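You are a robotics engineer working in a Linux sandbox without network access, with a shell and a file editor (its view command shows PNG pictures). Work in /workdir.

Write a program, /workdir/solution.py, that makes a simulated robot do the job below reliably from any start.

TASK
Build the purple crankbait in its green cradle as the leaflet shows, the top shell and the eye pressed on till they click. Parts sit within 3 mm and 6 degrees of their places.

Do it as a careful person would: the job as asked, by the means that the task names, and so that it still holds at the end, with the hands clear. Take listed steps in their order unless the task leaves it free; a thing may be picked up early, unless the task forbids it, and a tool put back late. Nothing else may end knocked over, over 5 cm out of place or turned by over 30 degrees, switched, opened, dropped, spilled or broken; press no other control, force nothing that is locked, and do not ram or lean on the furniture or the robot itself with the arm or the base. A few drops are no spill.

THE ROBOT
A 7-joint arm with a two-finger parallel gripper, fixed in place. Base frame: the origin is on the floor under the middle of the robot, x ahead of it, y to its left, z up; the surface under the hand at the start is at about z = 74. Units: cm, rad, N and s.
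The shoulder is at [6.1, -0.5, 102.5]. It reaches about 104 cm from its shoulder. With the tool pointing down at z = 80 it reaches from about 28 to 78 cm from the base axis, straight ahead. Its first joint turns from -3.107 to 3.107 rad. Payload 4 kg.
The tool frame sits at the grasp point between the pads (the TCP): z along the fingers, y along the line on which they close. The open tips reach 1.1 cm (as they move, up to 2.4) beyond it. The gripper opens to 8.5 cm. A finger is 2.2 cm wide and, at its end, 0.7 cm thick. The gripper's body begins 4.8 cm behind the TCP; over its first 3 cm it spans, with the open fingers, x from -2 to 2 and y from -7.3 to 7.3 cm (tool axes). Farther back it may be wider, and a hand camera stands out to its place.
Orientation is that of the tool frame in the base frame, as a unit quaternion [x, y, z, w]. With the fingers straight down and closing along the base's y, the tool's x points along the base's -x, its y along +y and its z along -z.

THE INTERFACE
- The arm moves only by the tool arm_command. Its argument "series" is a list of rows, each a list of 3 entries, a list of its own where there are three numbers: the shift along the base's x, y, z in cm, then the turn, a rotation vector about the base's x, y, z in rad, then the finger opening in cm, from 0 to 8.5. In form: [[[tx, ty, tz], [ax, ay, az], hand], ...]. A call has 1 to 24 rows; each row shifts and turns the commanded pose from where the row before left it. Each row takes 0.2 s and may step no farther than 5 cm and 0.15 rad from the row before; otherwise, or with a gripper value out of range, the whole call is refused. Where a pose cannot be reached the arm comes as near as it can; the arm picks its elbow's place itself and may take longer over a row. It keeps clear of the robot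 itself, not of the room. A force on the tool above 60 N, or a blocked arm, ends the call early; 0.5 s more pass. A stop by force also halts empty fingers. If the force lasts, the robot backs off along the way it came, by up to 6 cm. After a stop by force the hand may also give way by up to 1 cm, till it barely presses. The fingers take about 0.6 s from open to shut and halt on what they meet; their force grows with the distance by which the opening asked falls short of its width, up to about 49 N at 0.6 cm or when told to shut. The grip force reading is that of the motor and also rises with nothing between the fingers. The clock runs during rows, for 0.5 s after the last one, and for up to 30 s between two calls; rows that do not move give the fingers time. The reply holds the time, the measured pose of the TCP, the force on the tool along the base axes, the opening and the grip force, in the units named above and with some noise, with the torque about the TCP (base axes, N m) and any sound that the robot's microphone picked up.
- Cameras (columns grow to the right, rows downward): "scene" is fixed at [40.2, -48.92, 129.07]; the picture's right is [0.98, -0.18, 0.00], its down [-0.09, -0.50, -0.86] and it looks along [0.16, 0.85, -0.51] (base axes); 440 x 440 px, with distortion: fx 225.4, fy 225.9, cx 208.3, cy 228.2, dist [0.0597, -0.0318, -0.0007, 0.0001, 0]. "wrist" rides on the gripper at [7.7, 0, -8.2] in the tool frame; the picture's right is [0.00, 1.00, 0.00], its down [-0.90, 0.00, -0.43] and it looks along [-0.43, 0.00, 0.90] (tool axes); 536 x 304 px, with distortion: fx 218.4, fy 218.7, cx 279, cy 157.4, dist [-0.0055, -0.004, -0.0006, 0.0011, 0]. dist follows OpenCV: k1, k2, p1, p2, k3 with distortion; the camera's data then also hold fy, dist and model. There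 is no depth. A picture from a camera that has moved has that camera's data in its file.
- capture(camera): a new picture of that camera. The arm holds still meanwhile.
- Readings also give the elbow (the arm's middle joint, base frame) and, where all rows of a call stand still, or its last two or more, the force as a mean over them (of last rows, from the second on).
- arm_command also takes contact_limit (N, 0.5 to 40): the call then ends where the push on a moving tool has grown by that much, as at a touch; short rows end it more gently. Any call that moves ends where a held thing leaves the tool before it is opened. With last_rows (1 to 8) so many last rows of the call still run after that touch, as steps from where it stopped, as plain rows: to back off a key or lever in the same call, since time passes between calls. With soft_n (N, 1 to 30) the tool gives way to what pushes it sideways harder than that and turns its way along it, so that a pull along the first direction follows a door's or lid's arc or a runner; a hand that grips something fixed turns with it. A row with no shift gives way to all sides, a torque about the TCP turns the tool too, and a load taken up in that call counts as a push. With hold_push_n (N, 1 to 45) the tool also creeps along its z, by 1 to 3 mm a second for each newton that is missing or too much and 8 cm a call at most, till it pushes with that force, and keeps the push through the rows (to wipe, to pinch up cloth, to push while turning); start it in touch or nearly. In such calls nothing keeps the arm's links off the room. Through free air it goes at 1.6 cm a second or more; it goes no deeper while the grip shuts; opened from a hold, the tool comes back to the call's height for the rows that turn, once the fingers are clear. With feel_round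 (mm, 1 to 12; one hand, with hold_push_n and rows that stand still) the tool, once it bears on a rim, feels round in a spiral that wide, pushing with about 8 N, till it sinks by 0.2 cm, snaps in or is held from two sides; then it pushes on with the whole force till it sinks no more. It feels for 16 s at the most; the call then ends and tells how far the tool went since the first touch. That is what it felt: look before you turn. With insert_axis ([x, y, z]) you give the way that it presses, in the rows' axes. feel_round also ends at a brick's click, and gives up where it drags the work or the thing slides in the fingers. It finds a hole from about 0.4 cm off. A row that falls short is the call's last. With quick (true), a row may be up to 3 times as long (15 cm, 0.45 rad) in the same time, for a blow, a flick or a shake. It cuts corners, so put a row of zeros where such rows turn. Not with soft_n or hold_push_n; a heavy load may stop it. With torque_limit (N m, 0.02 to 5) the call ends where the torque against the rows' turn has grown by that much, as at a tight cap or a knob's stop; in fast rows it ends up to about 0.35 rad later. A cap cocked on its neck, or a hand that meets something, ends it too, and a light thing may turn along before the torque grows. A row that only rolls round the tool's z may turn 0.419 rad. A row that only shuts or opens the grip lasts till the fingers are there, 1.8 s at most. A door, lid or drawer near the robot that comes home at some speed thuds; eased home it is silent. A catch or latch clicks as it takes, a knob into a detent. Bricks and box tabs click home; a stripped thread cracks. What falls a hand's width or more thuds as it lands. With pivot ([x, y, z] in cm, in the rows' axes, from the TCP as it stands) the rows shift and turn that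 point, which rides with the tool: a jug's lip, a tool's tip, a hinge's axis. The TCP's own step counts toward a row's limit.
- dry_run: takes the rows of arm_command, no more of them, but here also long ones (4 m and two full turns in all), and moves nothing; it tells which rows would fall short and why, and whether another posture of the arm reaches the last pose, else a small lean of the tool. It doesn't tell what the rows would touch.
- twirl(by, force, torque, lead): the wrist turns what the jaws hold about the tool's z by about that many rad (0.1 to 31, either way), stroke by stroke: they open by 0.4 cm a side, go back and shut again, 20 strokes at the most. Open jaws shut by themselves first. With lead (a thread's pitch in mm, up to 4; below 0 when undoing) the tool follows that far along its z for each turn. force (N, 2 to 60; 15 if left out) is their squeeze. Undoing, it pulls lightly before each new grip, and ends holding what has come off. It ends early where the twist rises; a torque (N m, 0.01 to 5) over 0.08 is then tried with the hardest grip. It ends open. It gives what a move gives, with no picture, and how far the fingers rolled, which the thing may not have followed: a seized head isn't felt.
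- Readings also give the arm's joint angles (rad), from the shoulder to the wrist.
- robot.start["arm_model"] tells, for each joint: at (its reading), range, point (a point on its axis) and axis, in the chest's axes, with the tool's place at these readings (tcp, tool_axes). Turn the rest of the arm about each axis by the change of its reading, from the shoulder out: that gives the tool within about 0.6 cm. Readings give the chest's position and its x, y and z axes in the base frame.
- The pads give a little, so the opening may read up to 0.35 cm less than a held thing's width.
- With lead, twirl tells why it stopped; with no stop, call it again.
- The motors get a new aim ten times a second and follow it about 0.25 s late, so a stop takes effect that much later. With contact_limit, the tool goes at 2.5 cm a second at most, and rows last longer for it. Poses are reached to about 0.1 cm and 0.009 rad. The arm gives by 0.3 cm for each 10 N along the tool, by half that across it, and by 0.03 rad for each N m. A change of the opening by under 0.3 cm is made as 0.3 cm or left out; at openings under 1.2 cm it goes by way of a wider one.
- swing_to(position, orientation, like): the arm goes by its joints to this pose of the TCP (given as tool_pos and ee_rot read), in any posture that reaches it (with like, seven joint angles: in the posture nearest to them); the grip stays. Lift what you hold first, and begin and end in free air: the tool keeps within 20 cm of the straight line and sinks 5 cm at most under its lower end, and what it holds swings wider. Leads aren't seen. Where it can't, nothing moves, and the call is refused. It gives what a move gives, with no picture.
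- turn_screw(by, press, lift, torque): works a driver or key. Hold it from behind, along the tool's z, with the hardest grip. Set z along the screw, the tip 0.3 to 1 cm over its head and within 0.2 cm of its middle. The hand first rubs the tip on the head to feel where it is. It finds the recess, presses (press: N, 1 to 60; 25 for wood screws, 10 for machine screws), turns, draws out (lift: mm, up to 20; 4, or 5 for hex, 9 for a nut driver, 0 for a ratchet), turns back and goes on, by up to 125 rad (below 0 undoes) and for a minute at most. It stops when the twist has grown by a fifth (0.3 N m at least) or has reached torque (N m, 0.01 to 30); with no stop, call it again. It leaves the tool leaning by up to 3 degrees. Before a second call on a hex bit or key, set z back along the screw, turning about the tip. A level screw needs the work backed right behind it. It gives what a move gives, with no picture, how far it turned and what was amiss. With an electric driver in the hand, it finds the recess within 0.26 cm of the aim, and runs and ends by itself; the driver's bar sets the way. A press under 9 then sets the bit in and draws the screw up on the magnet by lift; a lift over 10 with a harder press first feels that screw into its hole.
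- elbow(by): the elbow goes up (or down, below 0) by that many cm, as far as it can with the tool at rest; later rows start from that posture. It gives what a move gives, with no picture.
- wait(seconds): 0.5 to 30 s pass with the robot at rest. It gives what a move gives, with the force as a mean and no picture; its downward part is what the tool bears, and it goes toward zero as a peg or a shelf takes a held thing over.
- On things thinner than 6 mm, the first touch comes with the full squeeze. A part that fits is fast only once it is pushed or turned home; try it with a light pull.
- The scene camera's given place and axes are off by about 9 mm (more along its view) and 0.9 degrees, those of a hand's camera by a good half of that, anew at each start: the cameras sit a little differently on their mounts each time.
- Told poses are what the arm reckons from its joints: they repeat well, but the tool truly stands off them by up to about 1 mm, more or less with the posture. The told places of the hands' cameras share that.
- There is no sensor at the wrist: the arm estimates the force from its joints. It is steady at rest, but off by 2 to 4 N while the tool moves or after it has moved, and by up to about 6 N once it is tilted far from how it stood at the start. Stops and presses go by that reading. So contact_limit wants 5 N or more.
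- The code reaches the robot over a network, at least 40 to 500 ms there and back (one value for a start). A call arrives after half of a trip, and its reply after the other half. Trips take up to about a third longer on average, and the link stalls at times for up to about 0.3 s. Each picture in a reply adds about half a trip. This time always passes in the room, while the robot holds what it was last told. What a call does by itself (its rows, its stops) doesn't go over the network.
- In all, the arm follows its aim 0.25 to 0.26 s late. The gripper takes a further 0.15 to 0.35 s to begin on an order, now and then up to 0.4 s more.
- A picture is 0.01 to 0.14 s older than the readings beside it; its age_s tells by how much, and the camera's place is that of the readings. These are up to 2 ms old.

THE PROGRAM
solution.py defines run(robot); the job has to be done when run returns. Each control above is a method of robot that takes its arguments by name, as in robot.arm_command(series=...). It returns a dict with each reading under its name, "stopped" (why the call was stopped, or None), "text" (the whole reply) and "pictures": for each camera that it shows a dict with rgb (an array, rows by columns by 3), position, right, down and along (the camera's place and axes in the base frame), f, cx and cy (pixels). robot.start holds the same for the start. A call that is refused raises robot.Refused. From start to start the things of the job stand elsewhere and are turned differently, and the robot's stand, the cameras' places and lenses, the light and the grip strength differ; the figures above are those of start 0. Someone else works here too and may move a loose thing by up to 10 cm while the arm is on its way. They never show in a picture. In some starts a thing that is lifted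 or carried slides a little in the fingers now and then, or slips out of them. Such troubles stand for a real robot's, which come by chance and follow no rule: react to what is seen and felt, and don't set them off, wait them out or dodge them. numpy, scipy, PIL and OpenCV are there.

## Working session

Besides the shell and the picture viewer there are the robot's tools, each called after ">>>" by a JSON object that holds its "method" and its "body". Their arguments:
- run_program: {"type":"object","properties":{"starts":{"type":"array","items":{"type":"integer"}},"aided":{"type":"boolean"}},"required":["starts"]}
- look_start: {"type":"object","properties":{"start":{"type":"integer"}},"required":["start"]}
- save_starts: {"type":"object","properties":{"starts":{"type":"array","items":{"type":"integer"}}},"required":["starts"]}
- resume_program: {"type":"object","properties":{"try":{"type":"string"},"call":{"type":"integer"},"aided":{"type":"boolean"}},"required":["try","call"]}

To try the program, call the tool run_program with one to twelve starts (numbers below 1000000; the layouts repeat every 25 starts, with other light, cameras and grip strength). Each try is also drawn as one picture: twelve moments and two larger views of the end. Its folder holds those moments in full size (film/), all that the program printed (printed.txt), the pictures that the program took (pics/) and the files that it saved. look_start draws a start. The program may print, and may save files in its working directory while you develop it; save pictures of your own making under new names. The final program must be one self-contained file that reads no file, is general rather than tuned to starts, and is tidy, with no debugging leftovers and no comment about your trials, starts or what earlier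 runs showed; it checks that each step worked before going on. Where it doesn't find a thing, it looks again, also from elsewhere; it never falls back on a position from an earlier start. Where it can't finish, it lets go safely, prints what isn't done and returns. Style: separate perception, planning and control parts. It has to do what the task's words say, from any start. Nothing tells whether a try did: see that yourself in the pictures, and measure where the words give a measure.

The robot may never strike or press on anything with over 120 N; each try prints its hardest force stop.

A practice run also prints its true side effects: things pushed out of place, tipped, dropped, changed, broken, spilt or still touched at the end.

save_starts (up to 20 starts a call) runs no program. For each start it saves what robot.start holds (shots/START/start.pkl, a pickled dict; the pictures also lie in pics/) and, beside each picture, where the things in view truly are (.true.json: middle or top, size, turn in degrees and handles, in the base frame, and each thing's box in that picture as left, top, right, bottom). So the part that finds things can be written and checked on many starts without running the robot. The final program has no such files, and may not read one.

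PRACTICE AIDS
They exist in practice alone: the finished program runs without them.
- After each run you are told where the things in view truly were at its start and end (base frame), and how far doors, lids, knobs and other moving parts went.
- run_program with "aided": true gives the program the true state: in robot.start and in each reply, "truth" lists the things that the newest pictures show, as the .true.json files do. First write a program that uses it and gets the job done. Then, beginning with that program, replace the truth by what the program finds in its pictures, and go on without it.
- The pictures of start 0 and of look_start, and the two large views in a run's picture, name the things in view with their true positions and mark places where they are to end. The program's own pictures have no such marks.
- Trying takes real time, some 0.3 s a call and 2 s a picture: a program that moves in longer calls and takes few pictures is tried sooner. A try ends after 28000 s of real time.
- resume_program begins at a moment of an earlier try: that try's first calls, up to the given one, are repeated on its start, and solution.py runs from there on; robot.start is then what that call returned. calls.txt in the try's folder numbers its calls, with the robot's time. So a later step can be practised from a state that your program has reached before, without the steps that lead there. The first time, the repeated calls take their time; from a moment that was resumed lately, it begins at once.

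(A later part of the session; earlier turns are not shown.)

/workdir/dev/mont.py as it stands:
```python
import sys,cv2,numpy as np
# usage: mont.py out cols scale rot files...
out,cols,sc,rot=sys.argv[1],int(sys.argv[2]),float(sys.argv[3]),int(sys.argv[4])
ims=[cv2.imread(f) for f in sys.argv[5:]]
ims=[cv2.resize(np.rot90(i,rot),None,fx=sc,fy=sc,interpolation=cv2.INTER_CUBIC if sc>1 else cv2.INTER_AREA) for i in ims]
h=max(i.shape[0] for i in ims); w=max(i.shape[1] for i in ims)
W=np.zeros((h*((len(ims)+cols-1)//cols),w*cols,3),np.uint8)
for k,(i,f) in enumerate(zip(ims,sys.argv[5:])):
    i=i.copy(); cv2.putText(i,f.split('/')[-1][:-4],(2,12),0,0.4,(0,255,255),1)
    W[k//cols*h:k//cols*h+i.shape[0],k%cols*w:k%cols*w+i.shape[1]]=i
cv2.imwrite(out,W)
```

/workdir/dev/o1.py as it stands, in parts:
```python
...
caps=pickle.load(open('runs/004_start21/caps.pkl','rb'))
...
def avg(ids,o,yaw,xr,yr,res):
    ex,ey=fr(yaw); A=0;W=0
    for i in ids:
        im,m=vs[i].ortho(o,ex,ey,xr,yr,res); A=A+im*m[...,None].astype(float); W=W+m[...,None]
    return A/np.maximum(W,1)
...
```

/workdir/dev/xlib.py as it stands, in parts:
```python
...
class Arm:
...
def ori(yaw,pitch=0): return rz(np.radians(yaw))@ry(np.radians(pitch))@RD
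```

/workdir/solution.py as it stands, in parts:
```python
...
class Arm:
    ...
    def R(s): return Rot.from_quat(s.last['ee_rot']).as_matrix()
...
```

```bash
cd /workdir; head -c 6500 $(ls -d runs/* | tail -1)/printed.txt
```

```text
[2.176, -0.77, 1.407, 1.604, 0.763, 1.66, 2.395]
time_s: 7.7
tool_pos: [47.98, 0.01, 100.0]
ee_rot: [1.0, -0.001, 0.0, 0.001]
contact_force: [-1.6, 1.6, -1.7]
moment: [-0.28, -0.22, 0.06]
finger_gap: 8.51
gripper_force: 0.1
joint angles: [0.005, 0.307, 0.01, 1.642, -0.002, 1.192, 0.005]
elbow: [18.81, -0.5, 142.62]
chest position: [-0.0, 0.01, 102.46]
chest axes: [[1.0, 0.0, 0.0], [0.0, 1.0, 0.0], [0.0, 0.0, 1.0]]
go [55.  0. 88.] err [0.06 0.01 0.01] [0.    0.006 0.003] None 10.8 [-1.2, 0.6, -0.4] 8.51
90 [-0.208, 0.627, -0.328, 1.585, 0.229, 0.972, 1.382]
go [55.  0. 88.] err [-0.04  0.02 -0.04] [ 0.004 -0.001  0.004] None 13.1 [-0.8, 1.5, 0.0] 8.51
150 [-0.374, 0.681, -0.607, 1.59, 0.436, 1.009, 2.258]
go [55.  0. 88.] err [ 0.07 -0.05  0.04] [ 0.004 -0.002 -0.001] None 14.5 [0.9, 1.3, -0.7] 8.51
175 [-0.436, 0.716, -0.721, 1.585, 0.522, 1.04, 2.621]
go [55.  0. 88.] err [-0.03 -0.03  0.05] [-0.006 -0.003 -0.002] None 15.6 [-1.1, 0.5, -0.4] 8.51
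190 [-0.461, 0.735, -0.782, 1.587, 0.579, 1.063, 2.831]
go [55.  0. 88.] err [-0.01 -0.06  0.  ] [ 0.003  0.    -0.003] None 18.7 [-0.1, 0.3, 0.8] 8.51
100 [-0.248, 0.632, -0.386, 1.593, 0.269, 0.969, 1.518]
go [55.  0. 88.] err [0.   0.01 0.03] [ 0.002 -0.002  0.002] None 21.9 [-0.8, 1.7, 0.4] 8.51
0 [0.04, 0.592, 0.07, 1.607, -0.051, 0.944, 0.047]
go [55.  0. 88.] err [-0.03  0.05 -0.01] [-0.     0.003 -0.   ] None 25.0 [-0.5, 2.1, -1.6] 8.51
-90 [0.302, 0.623, 0.48, 1.614, -0.33, 0.988, -1.285]
go [55.  0. 88.] err [-0.05 -0.1  -0.01] [-0.001 -0.004  0.   ] None 27.4 [-0.2, 0.0, -0.6] 8.51
-150 [0.459, 0.677, 0.752, 1.63, -0.518, 1.04, -2.168]
go [55.  0. 88.] err [-0.02  0.02  0.01] [ 0.002 -0.002 -0.006] None 29.1 [-1.7, -0.4, -0.9] 8.51
-190 [0.557, 0.744, 0.946, 1.63, -0.66, 1.117, -2.754]
go [55.  0. 88.] err [-0.04  0.14 -0.03] [0.    0.003 0.003] None 32.9 [-1.0, 0.1, -1.7] 8.51
-100 [0.337, 0.632, 0.536, 1.616, -0.368, 1.0, -1.424]
go [55.  0. 88.] err [-0.04 -0.05  0.02] [0.    0.    0.008] None 36.1 [-1.3, 0.5, -0.6] 8.51
0 [0.04, 0.592, 0.068, 1.607, -0.047, 0.944, 0.052]
{'stopped': None, 'text': 'would fall short: row 1 (row 1: joint 4 at its end (1 is at the shoulder); short by 7.1 cm and 0.0 rad; no clear posture reaches the last pose from here; it does with the tool turned by [0.0, -0.524, 0.0] rad about the base axes)', 'would fall short': 'row 1 (row 1: joint 4 at its end (1 is at the shoulder); short by 7.1 cm and 0.0 rad; no clear posture reaches the last pose from here; it does with the tool turned by [0.0, -0.524, 0.0] rad about the base axes)', 'pictures': {}}
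{'stopped': None, 'text': 'every row is in reach', 'every row is in reach': '', 'pictures': {}}
go [42. 10. 80.] err [ 0.14 -0.06 -0.01] [ 0.     0.    -0.008] None 38.9 [0.7, 0.6, -2.7] 8.51
go [42. 10. 80.] err [-0.03 -0.05 -0.02] [0.    0.    0.004] None 39.7 [-1.2, 0.5, -0.1] 8.51
go [42. 10. 80.] err [0.01 0.03 0.  ] [0.    0.    0.004] None 40.7 [-1.8, 0.1, 0.3] 8.51
go [42. 10. 80.] err [0.   0.03 0.01] [ 0.     0.    -0.006] None 41.6 [-2.1, 0.9, -1.5] 8.51
go [42. 10. 80.] err [0.   0.02 0.01] [0.    0.    0.002] None 42.5 [-0.6, -0.2, -1.5] 8.51
zero moves
[42.   10.03 80.01] [0.    0.    0.002] 43.4
[42.   10.03 80.01] [0.    0.    0.002] 44.2
[42.   10.03 80.01] [0.    0.    0.002] 45.1
[42.   10.03 80.01] [0.    0.    0.002] 45.9
small moves
[42.   10.03 80.01] [0.    0.    0.002]
[42.07  9.94 80.03] [0.    0.    0.002]
[42.05  9.95 80.02] [0.    0.002 0.002]
[42.06  9.95 80.02] [0.    0.    0.002]
[42.06  9.95 80.02] [0.    0.    0.002]
[41.98 10.02 80.02] [0.    0.002 0.004]
[41.98 10.02 80.37] [0.    0.    0.002]
[41.96 10.01 80.63] [0.    0.    0.002]
[41.99 10.02 80.96] [0.    0.    0.002]
[42.03 10.02 80.62] [0.    0.    0.002]
[42.01 10.02 80.37] [0.    0.002 0.002]
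[41.98 10.04 79.99] [0.    0.002 0.002]
go [42.  10.  77.2] err [-0.01 -0.1   0.03] [0.    0.002 0.002] None 57.4 [-1.8, 1.0, -0.8] 8.51
go [42.  10.  77.2] err [ 0.02 -0.03  0.04] [0.    0.    0.002] None 58.2 [-2.1, 1.5, -0.6] 8.51
TOUCH 8.5 [42.02 10.1  75.04] [-1.8, -0.2, 1.8] 8.51 0.2 stopped in row 23: the force on the tool changed by as much as was asked; the commanded pose now lies on the row's line, as far along as the tool got
go [42.  10.  77.2] err [-0.02 -0.09  0.  ] [ 0.006 -0.006 -0.006] None 65.2 [-1.1, 1.1, 0.6] 7.04
go [42.  10.  77.2] err [0.01 0.06 0.  ] [0.    0.002 0.004] None 66.1 [-0.8, 1.8, -1.3] 7.04
TOUCH 7 [42.02 10.1  75.58] [0.0, -0.6, 0.4] 7.04 0.0 stopped in row 20: the force on the tool changed by as much as was asked; the commanded pose now lies on the row's line, as far along as the tool got
go [42.  10.  77.2] err [ 0.05 -0.04 -0.01] [-0.008 -0.002  0.002] None 72.4 [-1.2, -0.6, -1.4] 6.05
go [42.  10.  77.2] err [0.01 0.04 0.02] [ 0.     0.004 -0.008] None 73.3 [-1.9, -1.9, -2.0] 6.05
TOUCH 6 [41.95 10.03 75.86] [0.2, -0.5, -1.7] 6.05 0.1 stopped in row 18: the force on the tool changed by as much as was asked; the commanded pose now lies on the row's line, as far along as the tool got
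go [42.  10.  77.2] err [ 0.01 -0.03 -0.05] [ 0.006 -0.004  0.002] None 79.1 [-0.8, -0.5, -1.7] 5.04
go [42.  10.  77.2] err [ 0.02 -0.04  0.06] [0.    0.004 0.002] None 80.0 [-2.4, 0.7, -1.0] 5.04
TOUCH 5 [42.04 10.01 76.06] [-0.7, -0.9, 0.9] 5.04 0.0 stopped in row 15: the force on the tool changed by as much as was asked; the commanded pose now lies on the row's line, as far along as the tool got
go [42.  10.  77.2] err [-0.05 -0.05  0.03] [-0.006 -0.004  0.002] None 85.4 [-0.3, 0.0, -1.7] 2.99
go [42.  10.  77.2] err [ 0.    0.02 -0.04] [0.    0.002 0.002] None 86.3 [-0.5, 0.3, -2.2] 2.99
TOUCH 3 [42.03 10.03 76.31] [-0.9, -0.6, -1.3] 2.99 0.0 stopped in row 12: the force on the tool changed by as much as was asked; the commanded pose now lies on the row's line, as far along as the tool got
go [42.  10.  77.2] err [-0.02  0.    0.01] [0.    0.002 0.002] None 90.9 [-0.2, 2.1, -1.4] 2.0
go [42.  10.  77.2] err [-0.03  0.    0.01] [ 0.004 -0.006 -0.006] None 91.8 [0.4, 2.2, -0.7] 2.0
TOUCH 2 [41.99 10.01 76.39] [-0.5, 0.1, 0.7] 2.0 0.1 stopped in row 12: the force on the tool changed by as much as was asked; the commanded pose now lies on the row's line, as far along as the tool got
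go [42.  10.  77.2] err [-0.02 -0.04 -0.02] [0.    0.002 0.002] None 96.5 [-1.2, -0.4, -2.1] 1.21
go [42.  10.  77.2] err [ 0.08  0.04 -0.01] [0.    0.002 0.002] None 97.4 [-1.8, 1.1, -1.2] 1.21
TOUCH 1.2 [42.08 10.02 76.39] [-2.0, 0.3, 0.1] 1.21 0.0 stopped in row 10: the 
```

```bash
cd /workdir; cat > dev/x4.py <<'E'
def run(robot):
    np.set_printoptions(suppress=True,precision=3,linewidth=200)
    a=Arm(robot)
    c=np.array([60,0,90.])
    a.last=robot.swing_to(position=list(c),orientation=list(Rot.from_matrix(ori(0)).as_quat()),like=[0,0.6,0,1.6,0,1.0,0])
    def mv(d,n=1,z=0):
        nonlocal c
        d=np.array(d,float); c=c+d
        a.last=robot.arm_command(series=[[list(d/n),[0,0,0],8.5]]*n+[[[0,0,0],[0,0,0],8.5]]*z)
        return np.round((a.p-c)*100).astype(int)
    print(a.p-c)
    for ax in (1,0,2):
        e=np.eye(3)[ax]
        L=[mv(e*0.02*(1 if k<14 else -1)) for k in range(28)]
        print('axis',ax); print(np.array(L).T)
    for n,z in ((1,0),(8,0),(1,8)):
        L=[mv([0,0.5*(1 if k<6 else -1),0],n,z) for k in range(12)]
        print('y .5',n,z); print(np.array(L).T)
    for n,z in ((1,0),(8,0)):
        L=[mv([0,0,0.5*(1 if k<6 else -1)],n,z) for k in range(12)]
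        print('z .5',n,z); print(np.array(L).T)
    L=[]
    for k in range(12):
        mv([0.5,0.5,0.5]); L.append(mv([-0.5,-0.5+(0.02 if k>3 else 0),-0.5]))
    print('same approach'); print(np.array(L).T)
E
cat dev/xlib.py dev/x4.py > solution.py
```

```text
(no output)
```

>>> {"method": "run_program", "body": {"starts": [21], "aided": true}}

```text
start 21: the program ran to its end; ended at 207 s after 169 calls; force stops 0; side effects: none; picture: runs/006_start21/film.png
truly, at the start (base frame, cm): lure cradle middle [55.7, -4.8, 75.2], turned -116.0 degrees; open lure shell middle [58.2, 24.1, 76.7], turned -93.0 degrees; rattle ball middle [47.7, -28.6, 76.5], turned 8.0 degrees; rattle ball middle [48.4, -33.5, 76.5], turned 8.0 degrees; rattle ball middle [49.2, -38.5, 76.5], turned 8.0 degrees; lead ballast middle [59.8, -26.8, 76.7], turned 8.0 degrees; lead ballast middle [60.5, -31.7, 76.7], turned 8.0 degrees; brass swivel middle [53.2, -27.8, 76.5], turned 8.0 degrees; brass swivel middle [53.9, -32.7, 76.5], turned 8.0 degrees; brass swivel middle [54.6, -37.7, 76.5], turned 8.0 degrees; diving lip middle [62.6, -38.0, 77.2], turned 8.0 degrees; top lure shell middle [67.7, 23.6, 76.5], turned -93.0 degrees; crankbait eye middle [51.9, -42.1, 76.3], turned -82.0 degrees; shell board middle [62.7, 23.9, 75.3], turned -93.0 degrees
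truly, at the end (base frame, cm): lure cradle middle [55.7, -4.8, 75.2], turned -116.0 degrees; open lure shell middle [58.2, 24.1, 76.7], turned -93.0 degrees; rattle ball middle [47.7, -28.6, 76.5], turned 8.0 degrees; rattle ball middle [48.4, -33.5, 76.5], turned 8.0 degrees; lead ballast middle [59.8, -26.8, 76.7], turned 8.0 degrees; brass swivel middle [53.2, -27.8, 76.5], turned 8.0 degrees; brass swivel middle [53.9, -32.7, 76.5], turned 8.0 degrees; diving lip middle [62.6, -38.0, 77.2], turned 8.0 degrees; top lure shell middle [67.7, 23.6, 76.5], turned -93.0 degrees; shell board middle [62.7, 23.9, 75.3], turned -93.0 degrees; crankbait leaflet middle [85.3, -13.0, 87.3], turned -94.0 degrees; fittings board middle [55.7, -33.5, 75.2], turned -82.0 degrees
[ 0.02 -0.01 -0.01]
axis 1
[[ 1  1  1 -7 -7  1  2  2  2 -3 -3 -3 -3  5  4  4 -4 -3 -3 -3  4  4  4  4 -6 -5  2  2]
 [-1 -3 -5  0 -3  2  0 -2 -4  4  1 -1 -3 -3 -1  1 -3  0  2  4 -1  2  4  6  2  4 -3  0]
 [ 1  1  0  0  1 -1  0  0  0  1  2  1  1  1  0  1 -1  0  0  0  4  4  4  4  2  3  6  5]]
axis 0
[[ 0 -2 -4 -6  1 -1  3  1 -1 -3 -5  1 -1 -3 -1  1  3  5  0  1  3  5  7  1  3 -1  1  3]
 [ 0  0  0  0  5  4 -5 -4 -4 -4 -4  4  3  3  3  3  3  3 -2 -2 -2 -2 -2  6  4  0  0  0]
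 [ 5  5  5  5  4  3  4  3  4  4  4  3  4  4  4  4  4  4  4  4  4  4  4  1  1  5  5  5]]
axis 2
[[ 3  3  3  3  4  5  5  5  5  2  3  3  3  3  3  3  3  3  3  4  4  4  4  4  2  2  2  2]
 [ 0  0  0  0 -2 -2 -2 -2 -2  1  1  1  1  1  1  1  1  1  1  0  0  0  0  0  0  0  0  0]
 [ 3  1 -1 -3  5  3  1 -1 -3  3  2  0 -2 -4 -2  0  2  4  6 -2  1  3  5  7 -5 -2  0  2]]
y .5 1 0
[[ 5  1  4 -2  1 -5  0 -1 -2 -2 -4 -4]
 [ 1  4 -4 -3  3  2 -2  2  1 -4  0 -1]
 [ 5  1  2 -2  2 -2  0  3  0  2  3 -2]]
y .5 8 0
[[  0   2   2   0   0  -4  -1  -1   2   0  -1  -1]
 [  1  -7  -7  -6  -2 -13  -8  -6  -3  -3  -2   1]
 [  2   0   0  -3  -1   1  -2  -2   1   0   3   5]]
y .5 1 8
[[-2  2 -2  0  3  1 -4  2 -5 -1  1  3]
 [ 1  0  1 -2 -7  0  2 -1  1 -1  3  1]
 [ 3  0  4  2  3  5  4  1 -1 -1 -1 -2]]
z .5 1 0
[[-2 -2 -3 -1 -1 -7 -1 -1  0  4  1  7]
 [ 3  3  1 -2 -1 -1  1  0  0  0  0 -1]
 [ 6  0  2  0  3 -1  0 -3 -2  1  0  5]]
z .5 8 0
[[  1  -1  -2   0   2  -3   1   2   1  -2  -1  -1]
 [ -1  -1  -2  -1  -1   1   1   0   0   2   4   1]
 [ -3  -1  -9 -10  -4 -12  -8  -8  -3 -10  -2   0]]
same approach
[[ 2  1  1 -1 -1  4  0  0  4  0  3  1]
 [ 5  4  0  1  2 -3  5 -3  3 -2  3 -2]
 [ 3  2  1  4 -2  3  3  1 -1  2 -1  0]]
```

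```bash
cd /workdir; mkdir -p src
cat > src/10_geometry.py <<'E'
"""Builds the rattling crankbait in its cradle, in the order of the leaflet.

The parts of this file: geometry, the shapes of the things, perception, planning, control
and the job itself. Lengths are in cm, angles in rad and forces in N.
"""
import cv2
import numpy as np
from scipy.interpolate import PchipInterpolator
from scipy.spatial.transform import Rotation

# ======================================================================================
# Geometry
# ======================================================================================

X, Y, Z = np.eye(3)
DEG = np.pi / 180


def unit(v):
    return v / np.maximum(np.linalg.norm(v, axis=-1, keepdims=True), 1e-9)


def turn(vector):
    return Rotation.from_rotvec(vector).as_matrix()


def turn_vector(matrix):
    return Rotation.from_matrix(matrix).as_rotvec()


def wrap(angle):
    return (angle + np.pi) % (2 * np.pi) - np.pi


def heading(v):
    return np.arctan2(v[1], v[0])


def direction(angle):
    return np.array([np.cos(angle), np.sin(angle), 0.0])


class Pose:
    """A rigid frame: its origin p and its axes, the columns of R."""

    def __init__(self, p=(0, 0, 0), R=np.eye(3)):
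        self.p = np.array(p, float)
        self.R = np.array(R, float)

    @staticmethod
    def level(x, y, z, yaw=0.0):
        return Pose((x, y, z), turn(Z * yaw))

    def __mul__(self, other):
        return Pose(self.p + self.R @ other.p, self.R @ other.R)

    def __call__(self, points):
        return np.asarray(points, float) @ self.R.T + self.p

    def inverse(self):
        return Pose(-self.R.T @ self.p, self.R.T)

    def shifted(self, by):
        """Shifted along the outer axes."""
        return Pose(self.p + by, self.R)

    def nudged(self, step):
        """Shifted and turned along its own axes by six numbers."""
        return self * Pose(step[:3], turn(step[3:]))

    def step_to(self, other):
        """The six numbers that nudge this pose onto the other."""
        between = self.inverse() * other
        return np.r_[between.p, turn_vector(between.R)]

    def distance(self, other):
        return np.linalg.norm(self.p - other.p)

    def angle(self, other):
        return np.linalg.norm(turn_vector(self.R.T @ other.R))

    @property
    def yaw(self):
        return heading(self.R[:, 0])

    @property
    def tilt(self):
        return np.arccos(np.clip(self.R[2, 2], -1, 1))


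def hand_axes(yaw, pitch=0.0, roll=0.0):
    """Axes of a tool that points down, its camera side (x) heading along yaw.

    A positive pitch swings the fingertips toward the camera side.
    """
    return turn(Z * yaw) @ turn(X * roll) @ turn(-Y * pitch) @ np.diag([1.0, -1.0, -1.0])


def rectangle(x, y, length, width, radius=0.0):
    """Corners of a rectangle, anticlockwise, rounded if a radius is given."""
    corners = []
    for k, (sx, sy) in enumerate([(1, 1), (-1, 1), (-1, -1), (1, -1)]):
        centre = np.array([x + sx * (length / 2 - radius), y + sy * (width / 2 - radius)])
        for a in np.linspace(0, np.pi / 2, 4 if radius else 1) + k * np.pi / 2:
            corners.append(centre + radius * direction(a)[:2])
    return np.array(corners)


def at_height(outline, z):
    return np.c_[np.asarray(outline, float), np.full(len(outline), z)]


def box(xs, ys, zs):
    return np.array([(x, y, z) for x in xs for y in ys for z in zs], float)


def revolved(profile, axis):
    """Points on a round body, from (place along the axis, radius) pairs."""
    a, b = np.roll(axis, 1), np.roll(axis, 2)
    return np.array([axis * h + r * (a * np.cos(t) + b * np.sin(t))
                     for h, r in profile for t in np.arange(24) * np.pi / 12])


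E
cat > dev/prof.py <<'E'
import sys; sys.path.insert(0,'dev')
from o1 import *
from scipy.ndimage import gaussian_filter1d as gf
xr,yr,res=(-9,9),(-3,3),1/100
im=avg(range(13,22),[58.2,24.1,77.28],-93,xr,yr,res)[...,2]
xs=np.arange(xr[0],xr[1],res); ys=np.arange(yr[1],yr[0],-res)
for x,h in [(-8.3,.7),(-8,1.05),(-7.5,1.45),(-7,1.7),(-6,2.1),(-5,2.3),(-4,2.5),(-3,2.55),(-2,2.6),(-1,2.55),(0,2.5),(1,2.4),(2,2.25),(3,2.1),(4,1.9),(5,1.7),(6,1.45),(7,1.2),(7.5,1.1),(8,.9),(8.3,.7)]:
    i=int((x+0.03-xr[0])/res); g=gf(im[:,i-3:i+4].mean(1),3,order=1)
    a=ys[np.argmax(g*(abs(ys-h)<.25))]; b=ys[np.argmax(-g*(abs(ys+h)<.25))]
    print(x,round((a-b)/2,3),round((a+b)/2,3))
for n,(x,y,l,w) in dict(b1=(-3.38,1.05,1.4,1.4),b2=(-1.37,1.15,1.4,1.4),b3=(.63,1.05,1.4,1.4),l1=(-3.47,-1.38,2.2,1.3),l2=(1.35,-1.2,2.2,1.3),s1=(-7.3,.13,1.4,1.07),s2=(-1.06,-1.42,1.07,1.4),s3=(7.28,-.02,1.4,1.07)).items():
    oy=0.36 if n in('s1','s3') else 0; ox=0.36 if n=='s2' else 0
    i=int((x+ox-xr[0])/res); j=int((yr[1]-y-oy)/res)
    g=gf(im[:,i-5:i+6].mean(1),3,order=1); a=ys[np.argmax(-g*(abs(ys-y-w/2)<.2))]; b=ys[np.argmax(g*(abs(ys-y+w/2)<.2))]
    g=gf(im[j-5:j+6].mean(0),3,order=1); c=xs[np.argmax(g*(abs(xs-x-l/2)<.2))]; d=xs[np.argmax(-g*(abs(xs-x+l/2)<.2))]
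    print(n,np.round([(c+d)/2,(a+b)/2,c-d,a-b],3))
E
python3 dev/prof.py; cd runs/004_start21/pics; python3 -c "
import cv2,numpy as np
a=cv2.imread('060_wrist.png')[0:210,100:400]; b=cv2.imread('048_wrist.png')[70:280,150:450]
cv2.imwrite('/tmp/a.png',cv2.resize(np.hstack([a,b]),None,fx=3,fy=3,interpolation=cv2.INTER_CUBIC))"
```

```text
-8.3 0.88 -0.07
-8 1.185 -0.075
-7.5 1.53 -0.08
-7 1.74 -0.05
-6 2.11 -0.07
-5 2.31 -0.07
-4 2.435 -0.065
-3 2.535 -0.065
-2 2.56 -0.06
-1 2.52 -0.05
0 2.46 -0.06
1 2.38 -0.05
2 2.25 -0.05
3 2.07 -0.05
4 1.865 -0.045
5 1.66 -0.04
6 1.435 -0.035
7 1.19 -0.03
7.5 1.07 -0.03
8 0.89 -0.03
8.3 0.68 -0.03
b1 [-3.385  1.035  1.39   1.41 ]
b2 [-1.38  1.14  1.4   1.4 ]
b3 [0.625 1.05  1.39  1.4  ]
l1 [-3.475 -1.375  2.21   1.29 ]
l2 [ 1.335 -1.205  2.21   1.29 ]
s1 [-7.285  0.12   1.37   1.06 ]
s2 [-1.06  -1.415  1.06   1.37 ]
s3 [ 7.245 -0.035  1.37   1.07 ]
```

View /tmp/a.png

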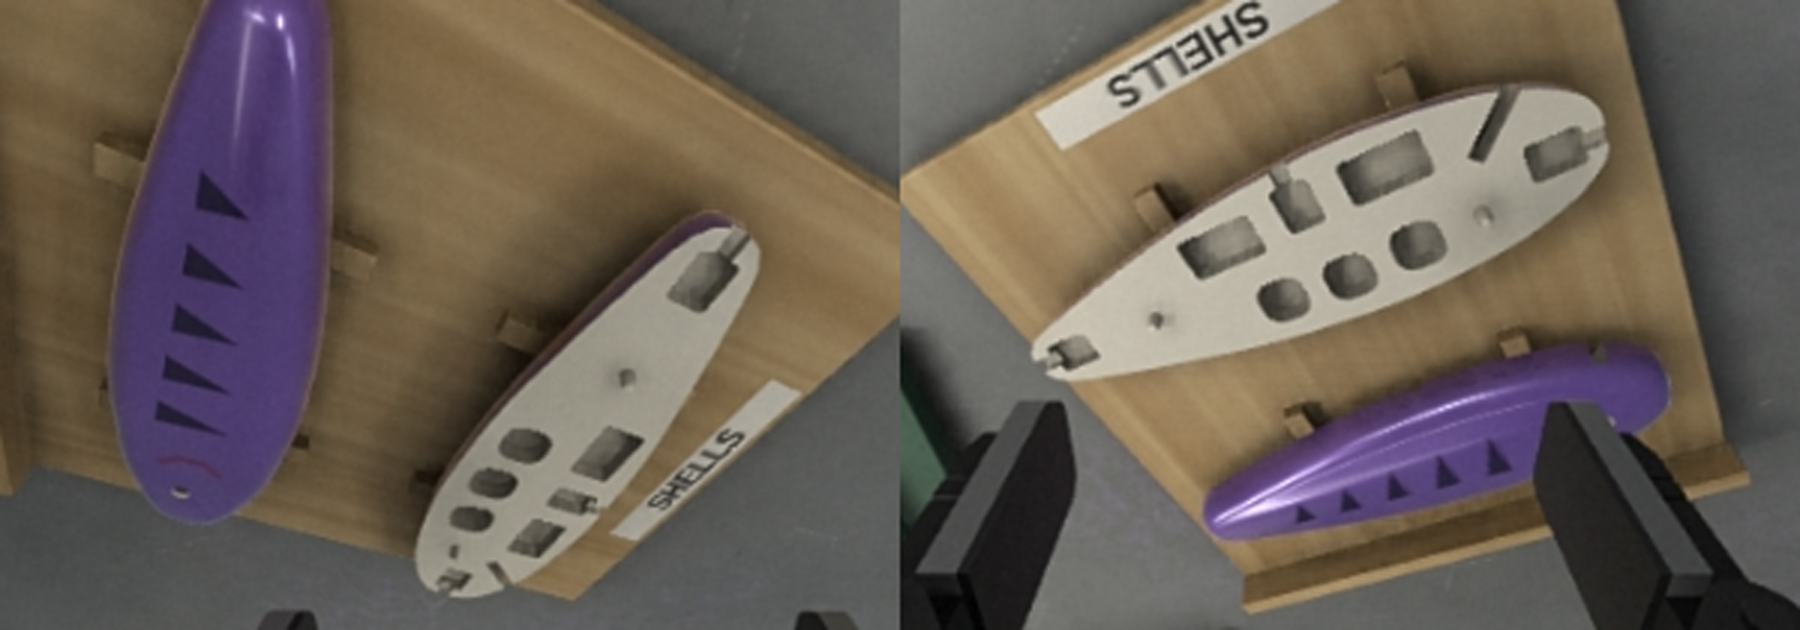

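```bash
cd /workdir; cat > src/20_shapes.py <<'E'
# ======================================================================================
# Shapes of the things, each in its own frame
# ======================================================================================

class Outline:
    """The rim of a level face or mark; in its channel the inside is bright or dark."""

    def __init__(self, corners, z, channel, bright=True, spacing=0.25, closed=True):
        self.channel = channel
        corners = at_height(corners, z)
        self.points, self.tangents = along_edges(corners, spacing, closed)
        self.to_dark = np.cross(self.tangents, Z) * (1 if bright else -1)

    def seen_from(self, eye):
        return self.points, self.tangents, self.to_dark


class Silhouette:
    """The contour of a convex body, which depends on where it is seen from."""

    def __init__(self, cloud, channel, bright=True, spacing=0.25):
        self.cloud, self.channel, self.spacing = cloud, channel, spacing
        self.sign = 1 if bright else -1

    def seen_from(self, eye):
        middle = self.cloud.mean(0)
        rays = unit(self.cloud - eye)
        ahead = unit(rays.mean(0))
        side = unit(np.cross(ahead, np.eye(3)[np.argmin(abs(ahead))]))
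        flat = np.c_[rays @ side, rays @ np.cross(ahead, side)] / (rays @ ahead)[:, None]
        hull = cv2.convexHull(flat.astype(np.float32), returnPoints=False).ravel()
        points, tangents = along_edges(self.cloud[hull], self.spacing)
        outward = unit(np.cross(tangents, points - eye))
        outward *= np.sign(np.sum(outward * (points - middle), axis=1))[:, None]
        return points, tangents, outward * self.sign


class Crease:
    """A straight edge with a dark side."""

    def __init__(self, start, end, to_dark, channel, spacing=0.12):
        self.channel = channel
        self.points, self.tangents = along_edges(np.array([start, end], float), spacing, False)
        self.to_dark = np.tile(to_dark, (len(self.points), 1))

    def seen_from(self, eye):
        return self.points, self.tangents, self.to_dark


def along_edges(corners, spacing, closed=True):
    """Evenly spaced points on a chain of corners, with the chain's direction there."""
    chain = np.vstack([corners, corners[:1]]) if closed else corners
    sides = np.diff(chain, axis=0)
    ends = np.r_[0, np.cumsum(np.linalg.norm(sides, axis=1))]
    count = max(2, int(round(ends[-1] / spacing)))
    places = (np.arange(count) + 0.5) * ends[-1] / count
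    side = np.searchsorted(ends, places) - 1
    tangents = unit(sides[side])
    return chain[side] + tangents * (places - ends[side])[:, None], tangents


TABLE = 74.0
BOARD_TOP = 1.2

# The shells: x runs from nose to tail, the belly is at -y, z = 0 is the parting face.
SHELL_DEPTH = 1.4
half_width = PchipInterpolator(
    [-8.5, -8.45, -8.3, -8, -7.5, -7, -6, -5, -4, -3, -2, -1, 0, 1, 2, 3, 4, 5, 6, 7, 7.5, 8, 8.3, 8.45, 8.5],
    [0.3, 0.55, 0.84, 1.17, 1.52, 1.76, 2.11, 2.32, 2.45, 2.54, 2.57, 2.53, 2.47, 2.38, 2.25, 2.07, 1.87,
     1.66, 1.43, 1.19, 1.07, 0.89, 0.68, 0.48, 0.3])


def shell_outline(length=1.0, width=1.0):
    xs = 8.5 * np.sin(np.linspace(-np.pi / 2, np.pi / 2, 41))
    ys = half_width(xs)
    return np.r_[np.c_[xs, -ys], np.c_[xs, ys][::-1]] * [length, width]


SHELL_DOME = np.vstack([at_height(shell_outline(length, width), z) for z, length, width in
                        [(0, 1, 1), (0.5, 0.996, 0.97), (0.9, 0.985, 0.88), (1.2, 0.965, 0.72), (1.4, 0.93, 0.5)]])
BALLAST_POCKETS = [(-3.5, -1.31), (1.31, -1.155)]
BALL_POCKETS = [(-3.4, 1.1), (-1.4, 1.2), (0.6, 1.1)]
SWIVEL_POCKETS = [(-7.31, 0.2, np.pi), (-1.09, -1.36, -np.pi / 2), (7.22, 0.0, 0.0)]
LIP_SLOT = Pose.level(-5.55, -0.55, 0, -135 * DEG)
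EYE_HOLE = (-6.2, 0.2)

OPEN_SHELL_EDGES = (
    [Outline(shell_outline(), 0, "pale", spacing=0.35)]
    + [Outline(rectangle(x, y, 2.2, 1.29, 0.12), 0, "pale", False) for x, y in BALLAST_POCKETS]
    + [Outline(rectangle(x, y, 1.4, 1.4, 0.52), 0, "pale", False) for x, y in BALL_POCKETS]
    + [Outline(Pose.level(x, y, 0, a)(at_height(rectangle(0, 0, 1.37, 1.07, 0.12), 0))[:, :2],
               0, "pale", False, closed=False) for x, y, a in SWIVEL_POCKETS]
    + [Outline(LIP_SLOT(at_height(rectangle(0.85, 0, 1.7, 0.4), 0))[:, :2], 0, "pale", False, 0.15, False)])

STRIPES = [[(-3.0, 1.05), (-2.75, -0.9), (-2.1, 1.05)], [(-1.2, 0.95), (-0.95, -0.75), (-0.3, 0.95)],
           [(0.6, 0.85), (0.85, -0.65), (1.5, 0.85)], [(2.4, 0.75), (2.65, -0.55), (3.3, 0.75)],
           [(4.2, 0.65), (4.45, -0.4), (5.1, 0.65)]]
TOP_SHELL_EDGES = ([Silhouette(SHELL_DOME, "purple", spacing=0.3)]
                   + [Outline(stripe, SHELL_DEPTH, "light", False, 0.15) for stripe in STRIPES])

# The cradle and the fittings board: z = 0 is the table.
CRADLE_PLATE = rectangle(0, 0, 25, 13)
CRADLE_LABEL = rectangle(2.0, -5.2, 10.0, 1.3)
CRADLE_BLOCK = [(9.5, 3.4), (-9.5, 3.4), (-9.5, -0.15), (-4.0, -3.4), (9.5, -3.4)]
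CRADLE_HOLLOW = [(-5.8, -2.28), (-2.5, -2.68), (1.6, -2.43), (5.5, -1.62), (8.58, -0.85), (8.58, 0.85),
                 (5.5, 1.62), (1.6, 2.43), (-2.5, 2.68), (-5.8, 2.28), (-7.6, 1.6), (-8.55, 0.78), (-8.55, -0.6)]
CRADLE_TOP = 2.4
SHELL_IN_CRADLE = Pose((0, 0, 3.2))
CRADLE_EDGES = [
    Outline([(-5.8, -2.33)] + CRADLE_BLOCK[3:] + CRADLE_BLOCK[:3], CRADLE_TOP, "light", True, 0.35, False),
    Outline(CRADLE_LABEL, BOARD_TOP, "light", spacing=0.3)]
HOLLOW_EDGES = [Outline(CRADLE_HOLLOW, CRADLE_TOP, "light", False, 0.3, False)]

BOARD_PLATE = rectangle(0, 0, 20, 22)
BOARD_LABEL = rectangle(0, -9.9, 9.0, 1.2)
BOARD_EDGES = [Silhouette(box((-10, 10), (-11, 11), (0, BOARD_TOP)), "yellow", spacing=0.6),
               Outline(BOARD_LABEL, BOARD_TOP, "pale", spacing=0.3)]

# The fingers, in the tool frame.
FINGER_HALF_WIDTH = 1.1
FINGER_THICKNESS = 0.7
WIDE_OPEN = 8.5


def tip_reach(gap):
    """How far the fingertips stand out beyond the tool's origin at an opening."""
    return np.interp(gap, [1.2, 2, 3, 4, 5, 6, 7, 8.5], [2.4, 2.38, 2.32, 2.22, 2.07, 1.87, 1.61, 1.06])


def finger_edges(gap):
    """The edges of the two pads that the hand camera sees against the table."""
    tip, edges = tip_reach(gap), []
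    for side in (-1, 1):
        y = side * gap / 2
        edges += [Crease((-0.8, y, tip), (0.8, y, tip), -Z, "light"),
                  Crease((-FINGER_HALF_WIDTH, y, tip - 0.3), (-FINGER_HALF_WIDTH, y, tip - 3.2), X, "light")]
    return edges


def finger_bodies(gap):
    """Boxes that hold the pads and their links."""
    tip, bodies = tip_reach(gap), []
    for side in (-1, 1):
        inner = side * gap / 2
        bodies += [np.vstack([box((-1.1, 1.1), (inner, inner + side * 0.75), (tip, tip - 3.8)),
                              box((-0.8, 0.8), (inner + side * 1.5,), (tip - 2.0, tip - 3.8))]),
                   box((-1.5, 1.5), (inner, inner + side * 3.6), (tip - 3.7, tip - 5.5)),
                   box((-2.0, 2.0), (side * 2.0, side * 7.3), (tip - 4.6, tip - 7.0))]
    return bodies


E
cat > src/30_vision.py <<'E'
# ======================================================================================
# Perception
# ======================================================================================

class View:
    """A picture with its camera; a wrist picture also knows the tool's pose and opening."""

    def __init__(self, picture, mount_error=np.zeros(6), white=np.ones(3), tool=None, gap=WIDE_OPEN):
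        self.rgb = np.asarray(picture["rgb"], np.float32)[..., :3] / np.float32(white)
        u, _, vt = np.linalg.svd(np.array([picture[k] for k in ("right", "down", "along")], float).T)
        self.told = Pose(picture["position"], u @ vt)
        self.camera = self.told.nudged(mount_error)
        self.focal = np.array([picture["f"], picture.get("fy", picture["f"])], float)
        self.centre = np.array([picture["cx"], picture["cy"]], float)
        self.distortion = np.array(picture.get("dist", np.zeros(5)), float)
        self.tool, self.gap = tool, gap
        self._channels = {}
        self.clear = np.ones(self.rgb.shape[:2], np.uint8)
        if tool is not None:
            for body in finger_bodies(gap):
                self.hide(tool(body))

    def hide(self, cloud, margin=2):
        """Leaves the picture of a convex body out of all later measurements."""
        hull = cv2.convexHull(np.round(self.project(cloud)).clip(-5000, 5000).astype(np.int32))
        cv2.fillConvexPoly(self.clear, hull, 0)
        cv2.polylines(self.clear, [hull], True, 0, 2 * margin - 1)

    def project(self, points, camera=None):
        camera = camera or self.camera
        local = (np.asarray(points, float) - camera.p) @ camera.R
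        depth = np.maximum(local[..., 2], 0.05)
        x, y = local[..., 0] / depth, local[..., 1] / depth
        k1, k2, p1, p2 = self.distortion[:4]
        r = np.minimum(x * x + y * y, 2.5)
        near_x, near_y = np.clip(x, -2, 2), np.clip(y, -2, 2)
        radial = 1 + k1 * r + k2 * r * r
        bent = np.stack([x * radial + 2 * p1 * near_x * near_y + p2 * (r + 2 * near_x ** 2),
                         y * radial + 2 * p2 * near_x * near_y + p1 * (r + 2 * near_y ** 2)], -1)
        return bent * self.focal + self.centre

    def channel(self, name):
        if name not in self._channels:
            r, g, b = np.moveaxis(self.rgb, 2, 0)
            total = r + g + b + 30
            recipes = {"light": lambda: 0.3 * r + 0.55 * g + 0.15 * b,
                       "pale": lambda: 0.15 * r + 0.25 * g + 0.6 * np.minimum(b, g + 10),
                       "purple": lambda: 300 * (b - g) / total,
                       "yellow": lambda: 300 * (0.5 * (r + g) - b) / total,
                       "red": lambda: 300 * (r - g) / total}
            self._channels[name] = recipes[name]().astype(np.float32)
        return self._channels[name]

    def shows(self, pixels):
        """Which pixels lie in the picture and are not hidden."""
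        height, width = self.clear.shape
        u, v = np.moveaxis(np.round(np.clip(pixels, -9, 9999)).astype(int), -1, 0)
        inside = (u > 0) & (u < width - 1) & (v > 0) & (v < height - 1)
        return inside & (self.clear[v.clip(0, height - 1), u.clip(0, width - 1)] > 0)


def sample(image, pixels):
    pixels = np.clip(pixels, -99, 9999).astype(np.float32)
    return cv2.remap(image, pixels[..., 0], pixels[..., 1], cv2.INTER_LINEAR, borderMode=cv2.BORDER_REPLICATE)


class EdgeMatches:
    """Where a view shows the edges of a shape, searched across each edge within a reach in pixels."""

    STEP = 0.5
    LEAST_CONTRAST = 5.0

    def __init__(self, view, edges, pose, reach, masked=True):
        eye = pose.inverse()(view.camera.p)
        found = [self._search(view, edge, pose, eye, reach, masked) for edge in edges]
        self.points, self.normals, self.pixels, self.weights = (np.concatenate(part) for part in zip(*found))
        self.view = view

    def _search(self, view, edge, pose, eye, reach, masked):
        points, tangents, to_dark = edge.seen_from(eye)
        pixels = view.project(pose(points))
        along = unit(view.project(pose(points + 0.02 * tangents)) - pixels)
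        normals = np.c_[-along[:, 1], along[:, 0]]
        normals *= np.sign(np.sum(normals * (view.project(pose(points + 0.02 * to_dark)) - pixels), 1))[:, None]
        if masked:
            shown = view.shows(pixels + 1.5 * normals) & view.shows(pixels - 1.5 * normals)
            points, pixels, along, normals = points[shown], pixels[shown], along[shown], normals[shown]
        if not len(points):
            return points, normals, pixels, np.zeros(0)
        offsets = np.arange(-reach - 2, reach + 2.01, self.STEP)
        line = pixels[:, None] + offsets[None, :, None] * normals[:, None]
        image = view.channel(edge.channel)
        profile = sum(sample(image, line + k * along[:, None]) for k in (-1, 0, 1)) / 3
        drop = (profile[:, :-4] + profile[:, 1:-3] - profile[:, 3:-1] - profile[:, 4:]) / 1.5
        if masked:
            drop = drop * view.shows(line)[:, 2:-2]
        before, here, after, offsets = drop[:, :-2], drop[:, 1:-1], drop[:, 2:], offsets[3:-3]
        peaks = (here >= before) & (here > after) & (here > self.LEAST_CONTRAST)
        merit = peaks * np.sqrt(np.maximum(here, 0)) * np.exp(-0.5 * (offsets / reach) ** 2)
        pick = np.arange(len(points)), merit.argmax(1)
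        a, b, c = before[pick], here[pick], after[pick]
        shift = offsets[pick[1]] + self.STEP * np.clip(0.5 * (a - c) / np.minimum(a - 2 * b + c, -1e-3), -1, 1)
        weights = peaks[pick] * np.clip(b / 20, 0, 1)
        return points, normals, pixels + shift[:, None] * normals, weights

    def misses(self, pose, camera=None):
        """How far, in pixels, each edge point of the shape at a pose is from its match."""
        return np.sum((self.view.project(pose(self.points), camera) - self.pixels) * self.normals, axis=1)


EDGE_NOISE = 0.6


def robust_solve(misses, weights, start, spread, tolerance):
    """The numbers, expected within a spread round zero, that best remove the misses."""
    x, spread = np.array(start, float), np.array(spread, float)
    free = np.flatnonzero(spread > 0)
    base = misses(x)
    slopes = np.array([(misses(x + 1e-4 * np.eye(len(x))[k]) - base) / 1e-4 for k in free]).T
    step = np.zeros(len(free))
    for _ in range(5):
        trust = weights / (1 + ((base + slopes @ step) / tolerance) ** 2) ** 2 / EDGE_NOISE ** 2
        normal = slopes.T @ (slopes * trust[:, None]) + np.diag(spread[free] ** -2.0)
        step = -np.linalg.solve(normal, slopes.T @ (trust * base) + x[free] / spread[free] ** 2)
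    x[free] += step
    return x


class Fit:
    """A measured pose, the number of edge points in view and the share of them that agree."""

    def __init__(self, pose, matches):
        self.pose = pose
        agree = np.concatenate([(abs(m.misses(pose)) < 1.0) & (m.weights > 0) for m in matches])
        self.count = len(agree)
        self.share = float(agree.mean()) if len(agree) else 0.0

    def good(self, share=0.6, count=40):
        return self.share >= share and self.count >= count


def narrowing(reach):
    reaches = [reach]
    while reaches[-1] > 2:
        reaches.append(max(2, round(reaches[-1] * 0.65)))
    return reaches + [2]


def fit_pose(views, edges, guess, spread, reach=6):
    """Moves a shape from a guess, within a spread for each of its six freedoms, onto its edges."""
    x = np.zeros(6)
    for r in narrowing(reach):
        matches = [EdgeMatches(view, edges, guess.nudged(x), r) for view in views]
        weights = np.concatenate([m.weights for m in matches])
        if np.count_nonzero(weights) < 4:
            break

        def misses(step):
            pose = guess.nudged(step)
            return np.concatenate([m.misses(pose) for m in matches])

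        x = robust_solve(misses, weights, x, spread, 0.6 * r)
    return Fit(guess.nudged(x), matches)


def calibrate_mount(views, cradle, with_fingers=True):
    """How the hand camera truly sits, from views of the cradle and of the fingers in them."""
    edges = CRADLE_EDGES + HOLLOW_EDGES
    x = np.zeros(12)
    spread = [0.6] * 3 + [0.015] * 3 + [2, 2, 0.3, 0.004, 0.004, 0.1]
    for reach in (14, 10, 7, 5, 3, 2, 2):
        matches = [EdgeMatches(view, edges, cradle.nudged(x[6:]), reach) for view in views]
        fingers = [EdgeMatches(view, finger_edges(view.gap), view.tool, reach, masked=False)
                   for view in views if with_fingers]

        def misses(values):
            pose = cradle.nudged(values[6:])
            return np.concatenate([m.misses(pose, m.view.told.nudged(values[:6])) for m in matches]
                                  + [m.misses(m.view.tool, m.view.told.nudged(values[:6])) for m in fingers])

        x = robust_solve(misses, np.concatenate([m.weights for m in matches + fingers]), x, spread, 0.6 * reach)
        for view in views:
            view.camera = view.told.nudged(x[:6])
    return x[:6], Fit(cradle.nudged(x[6:]), matches)


E
cat > dev/dv.py <<'E'
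import glob,pickle,json,sys
for _f in sorted(glob.glob('/workdir/src/*.py')): exec(compile(open(_f).read(),_f,'exec'))
np.set_printoptions(suppress=True,precision=3,linewidth=170)
def show(p): return '%s yaw %.2f pitch %.2f roll %.2f'%(np.round(p.p,3),p.yaw/DEG,np.arcsin(p.R[2,0])/DEG,np.arcsin(p.R[2,1])/DEG)
def draw(view,items,sc=3,mask=True):
    im=view.rgb.clip(0,255).astype(np.uint8).copy()
    if mask: im[view.clear==0,2]=np.minimum(im[view.clear==0,2].astype(int)+50,255)
    im=cv2.resize(im,None,fx=sc,fy=sc,interpolation=cv2.INTER_CUBIC)
    for edges,pose in items:
        for e in edges:
            for u in view.project(pose(e.seen_from(pose.inverse()(view.camera.p))[0])):
                cv2.circle(im,tuple(np.round(((u.clip(-999,999)+.5)*sc-.5)*8).astype(int).tolist()),8,(255,0,0),-1,cv2.LINE_AA,3)
    return np.ascontiguousarray(im[...,::-1])
E
cat > dev/t1.py <<'E'
exec(open('/workdir/dev/dv.py').read())
import time
for s in range(6):
    st=pickle.load(open(f'shots/{s}/start.pkl','rb')); tool=Pose(st['tool_pos'],np.array(st['arm_model']['tool_axes']).T)
    m=tool.inverse()*View(st['pictures']['wrist']).told; print(m.p,np.round(m.R,4).tolist())
caps=pickle.load(open('runs/004_start21/caps.pkl','rb'))
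a=np.arcsin(.4303); M=Pose((7.73,0,-8.21),np.array([[0,1,0],[-np.cos(a),0,-np.sin(a)],[-np.sin(a),0,np.cos(a)]]).T)
def mk(c,e=np.zeros(6)):
    p=c['pictures']['wrist']; return View(p,e,tool=View(p).told*M.inverse(),gap=8.51)
vs=[mk(c) for c in caps[:12]]
t=time.time()
e,f=calibrate_mount(vs,Pose.level(55.7,-4.8,74,-116*DEG),False); print(e,show(f.pose),f.share,time.time()-t)
vs=[mk(c,e) for c in caps]
for v in vs[:12]:
    g=fit_pose([v],CRADLE_EDGES+HOLLOW_EDGES,f.pose,[1,1,1,.003,.003,.1]); print(f.pose.step_to(g.pose),g.share)
o=fit_pose(vs[12:24],OPEN_SHELL_EDGES,Pose.level(58.2,24.1,77.2,-93*DEG),[1,1,1,.1,.1,.1]); print(show(o.pose),o.share)
for v in vs[12:24]:
    g=fit_pose([v],OPEN_SHELL_EDGES,o.pose,[1,1,1,.1,.1,.1]); print(o.pose.step_to(g.pose),g.share)
tp=fit_pose(vs[24:36],TOP_SHELL_EDGES,Pose.level(67.7,23.6,75.8,-93*DEG),[1,1,1,.1,.1,.1]); print(show(tp.pose),tp.share)
b=fit_pose(vs[36:48],BOARD_EDGES,Pose.level(55.7,-33.5,74,-82*DEG),[1,1,1,.1,.1,.1]); print(show(b.pose),b.share)
v=vs[14]
cv2.imwrite('/tmp/a.png',draw(v,[(OPEN_SHELL_EDGES,o.pose),(TOP_SHELL_EDGES,tp.pose),(finger_edges(8.51),v.tool)]))
E
python3 dev/t1.py
```

```text
[ 7.741 -0.031 -8.209] [[-0.0001, -0.9026, -0.4305], [1.0, -0.0003, 0.0003], [-0.0004, -0.4305, 0.9026]]
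[ 7.702 -0.069 -8.209] [[-0.0, -0.9027, -0.4303], [1.0, -0.0006, 0.0012], [-0.0014, -0.4303, 0.9027]]
[ 7.679 -0.031 -8.181] [[0.001, -0.9027, -0.4303], [1.0, 0.0011, 0.0001], [0.0004, -0.4303, 0.9027]]
[ 7.725  0.026 -8.195] [[-0.0009, -0.9029, -0.4298], [1.0, -0.0014, 0.0009], [-0.0014, -0.4298, 0.9029]]
[ 7.641  0.005 -8.199] [[-0.0006, -0.9022, -0.4312], [1.0, -0.0004, -0.0006], [0.0004, -0.4312, 0.9022]]
[ 7.652  0.031 -8.208] [[0.0011, -0.9027, -0.4302], [1.0, 0.0012, 0.0001], [0.0005, -0.4302, 0.9027]]
[-0.375 -0.259 -0.185 -0.002  0.003 -0.006] [55.673 -4.821 74.064] yaw -115.90 pitch -0.02 roll -0.09 0.9973375931842385 0.20026540756225586
[ 0.01  -0.015 -0.01   0.    -0.001 -0.   ] 1.0
[-0.025  0.001 -0.001  0.    -0.004 -0.   ] 1.0
[-0.013  0.005 -0.009  0.001 -0.001 -0.001] 1.0
[ 0.003  0.    -0.001  0.001  0.     0.   ] 0.9842271293375394
[0.012 0.017 0.    0.001 0.001 0.   ] 1.0
[-0.031 -0.001 -0.017 -0.001  0.002  0.   ] 0.9968847352024922
[-0.015 -0.008  0.011 -0.001 -0.001  0.002] 0.9967320261437909
[ 0.007  0.003 -0.018 -0.002 -0.002 -0.   ] 1.0
[ 0.006 -0.005 -0.009 -0.001 -0.001  0.   ] 1.0
[ 0.003 -0.003 -0.     0.001 -0.     0.001] 1.0
[ 0.021 -0.02  -0.035 -0.    -0.001 -0.001] 1.0
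[-0.01   0.009  0.012  0.002 -0.003 -0.002] 1.0
[58.147 24.08  77.249] yaw -92.47 pitch -0.02 roll -0.06 0.991848617176128
[-0.001  0.008 -0.074  0.038 -0.004  0.   ] 1.0
[-0.026 -0.009 -0.056  0.009 -0.002 -0.   ] 0.9962406015037594
[ 0.003  0.003 -0.048  0.011  0.001 -0.   ] 0.9930795847750865
[ 0.026  0.007 -0.042  0.001  0.002  0.   ] 0.9965397923875432
[-0.009  0.01  -0.034 -0.004  0.002  0.001] 0.9896193771626297
[ 0.027  0.015 -0.026 -0.004  0.001  0.   ] 0.9861111111111112
[-0.015 -0.025 -0.025  0.004  0.     0.001] 0.9861111111111112
[ 0.007  0.019 -0.027  0.014 -0.002 -0.   ] 0.9894366197183099
[-0.01   0.003 -0.023  0.003  0.     0.   ] 0.9896193771626297
[ 0.014 -0.001 -0.027 -0.002  0.002  0.   ] 0.9965397923875432
[-0.033 -0.04  -0.014  0.006  0.002 -0.001] 0.9896193771626297
[-0.032  0.014  0.001 -0.    -0.003 -0.003] 0.9930313588850174
[67.618 23.664 75.817] yaw -92.40 pitch 0.44 roll 0.66 0.7551724137931034
[ 55.529 -33.468  74.115] yaw -81.19 pitch -0.07 roll 0.28 0.7878787878787878
```

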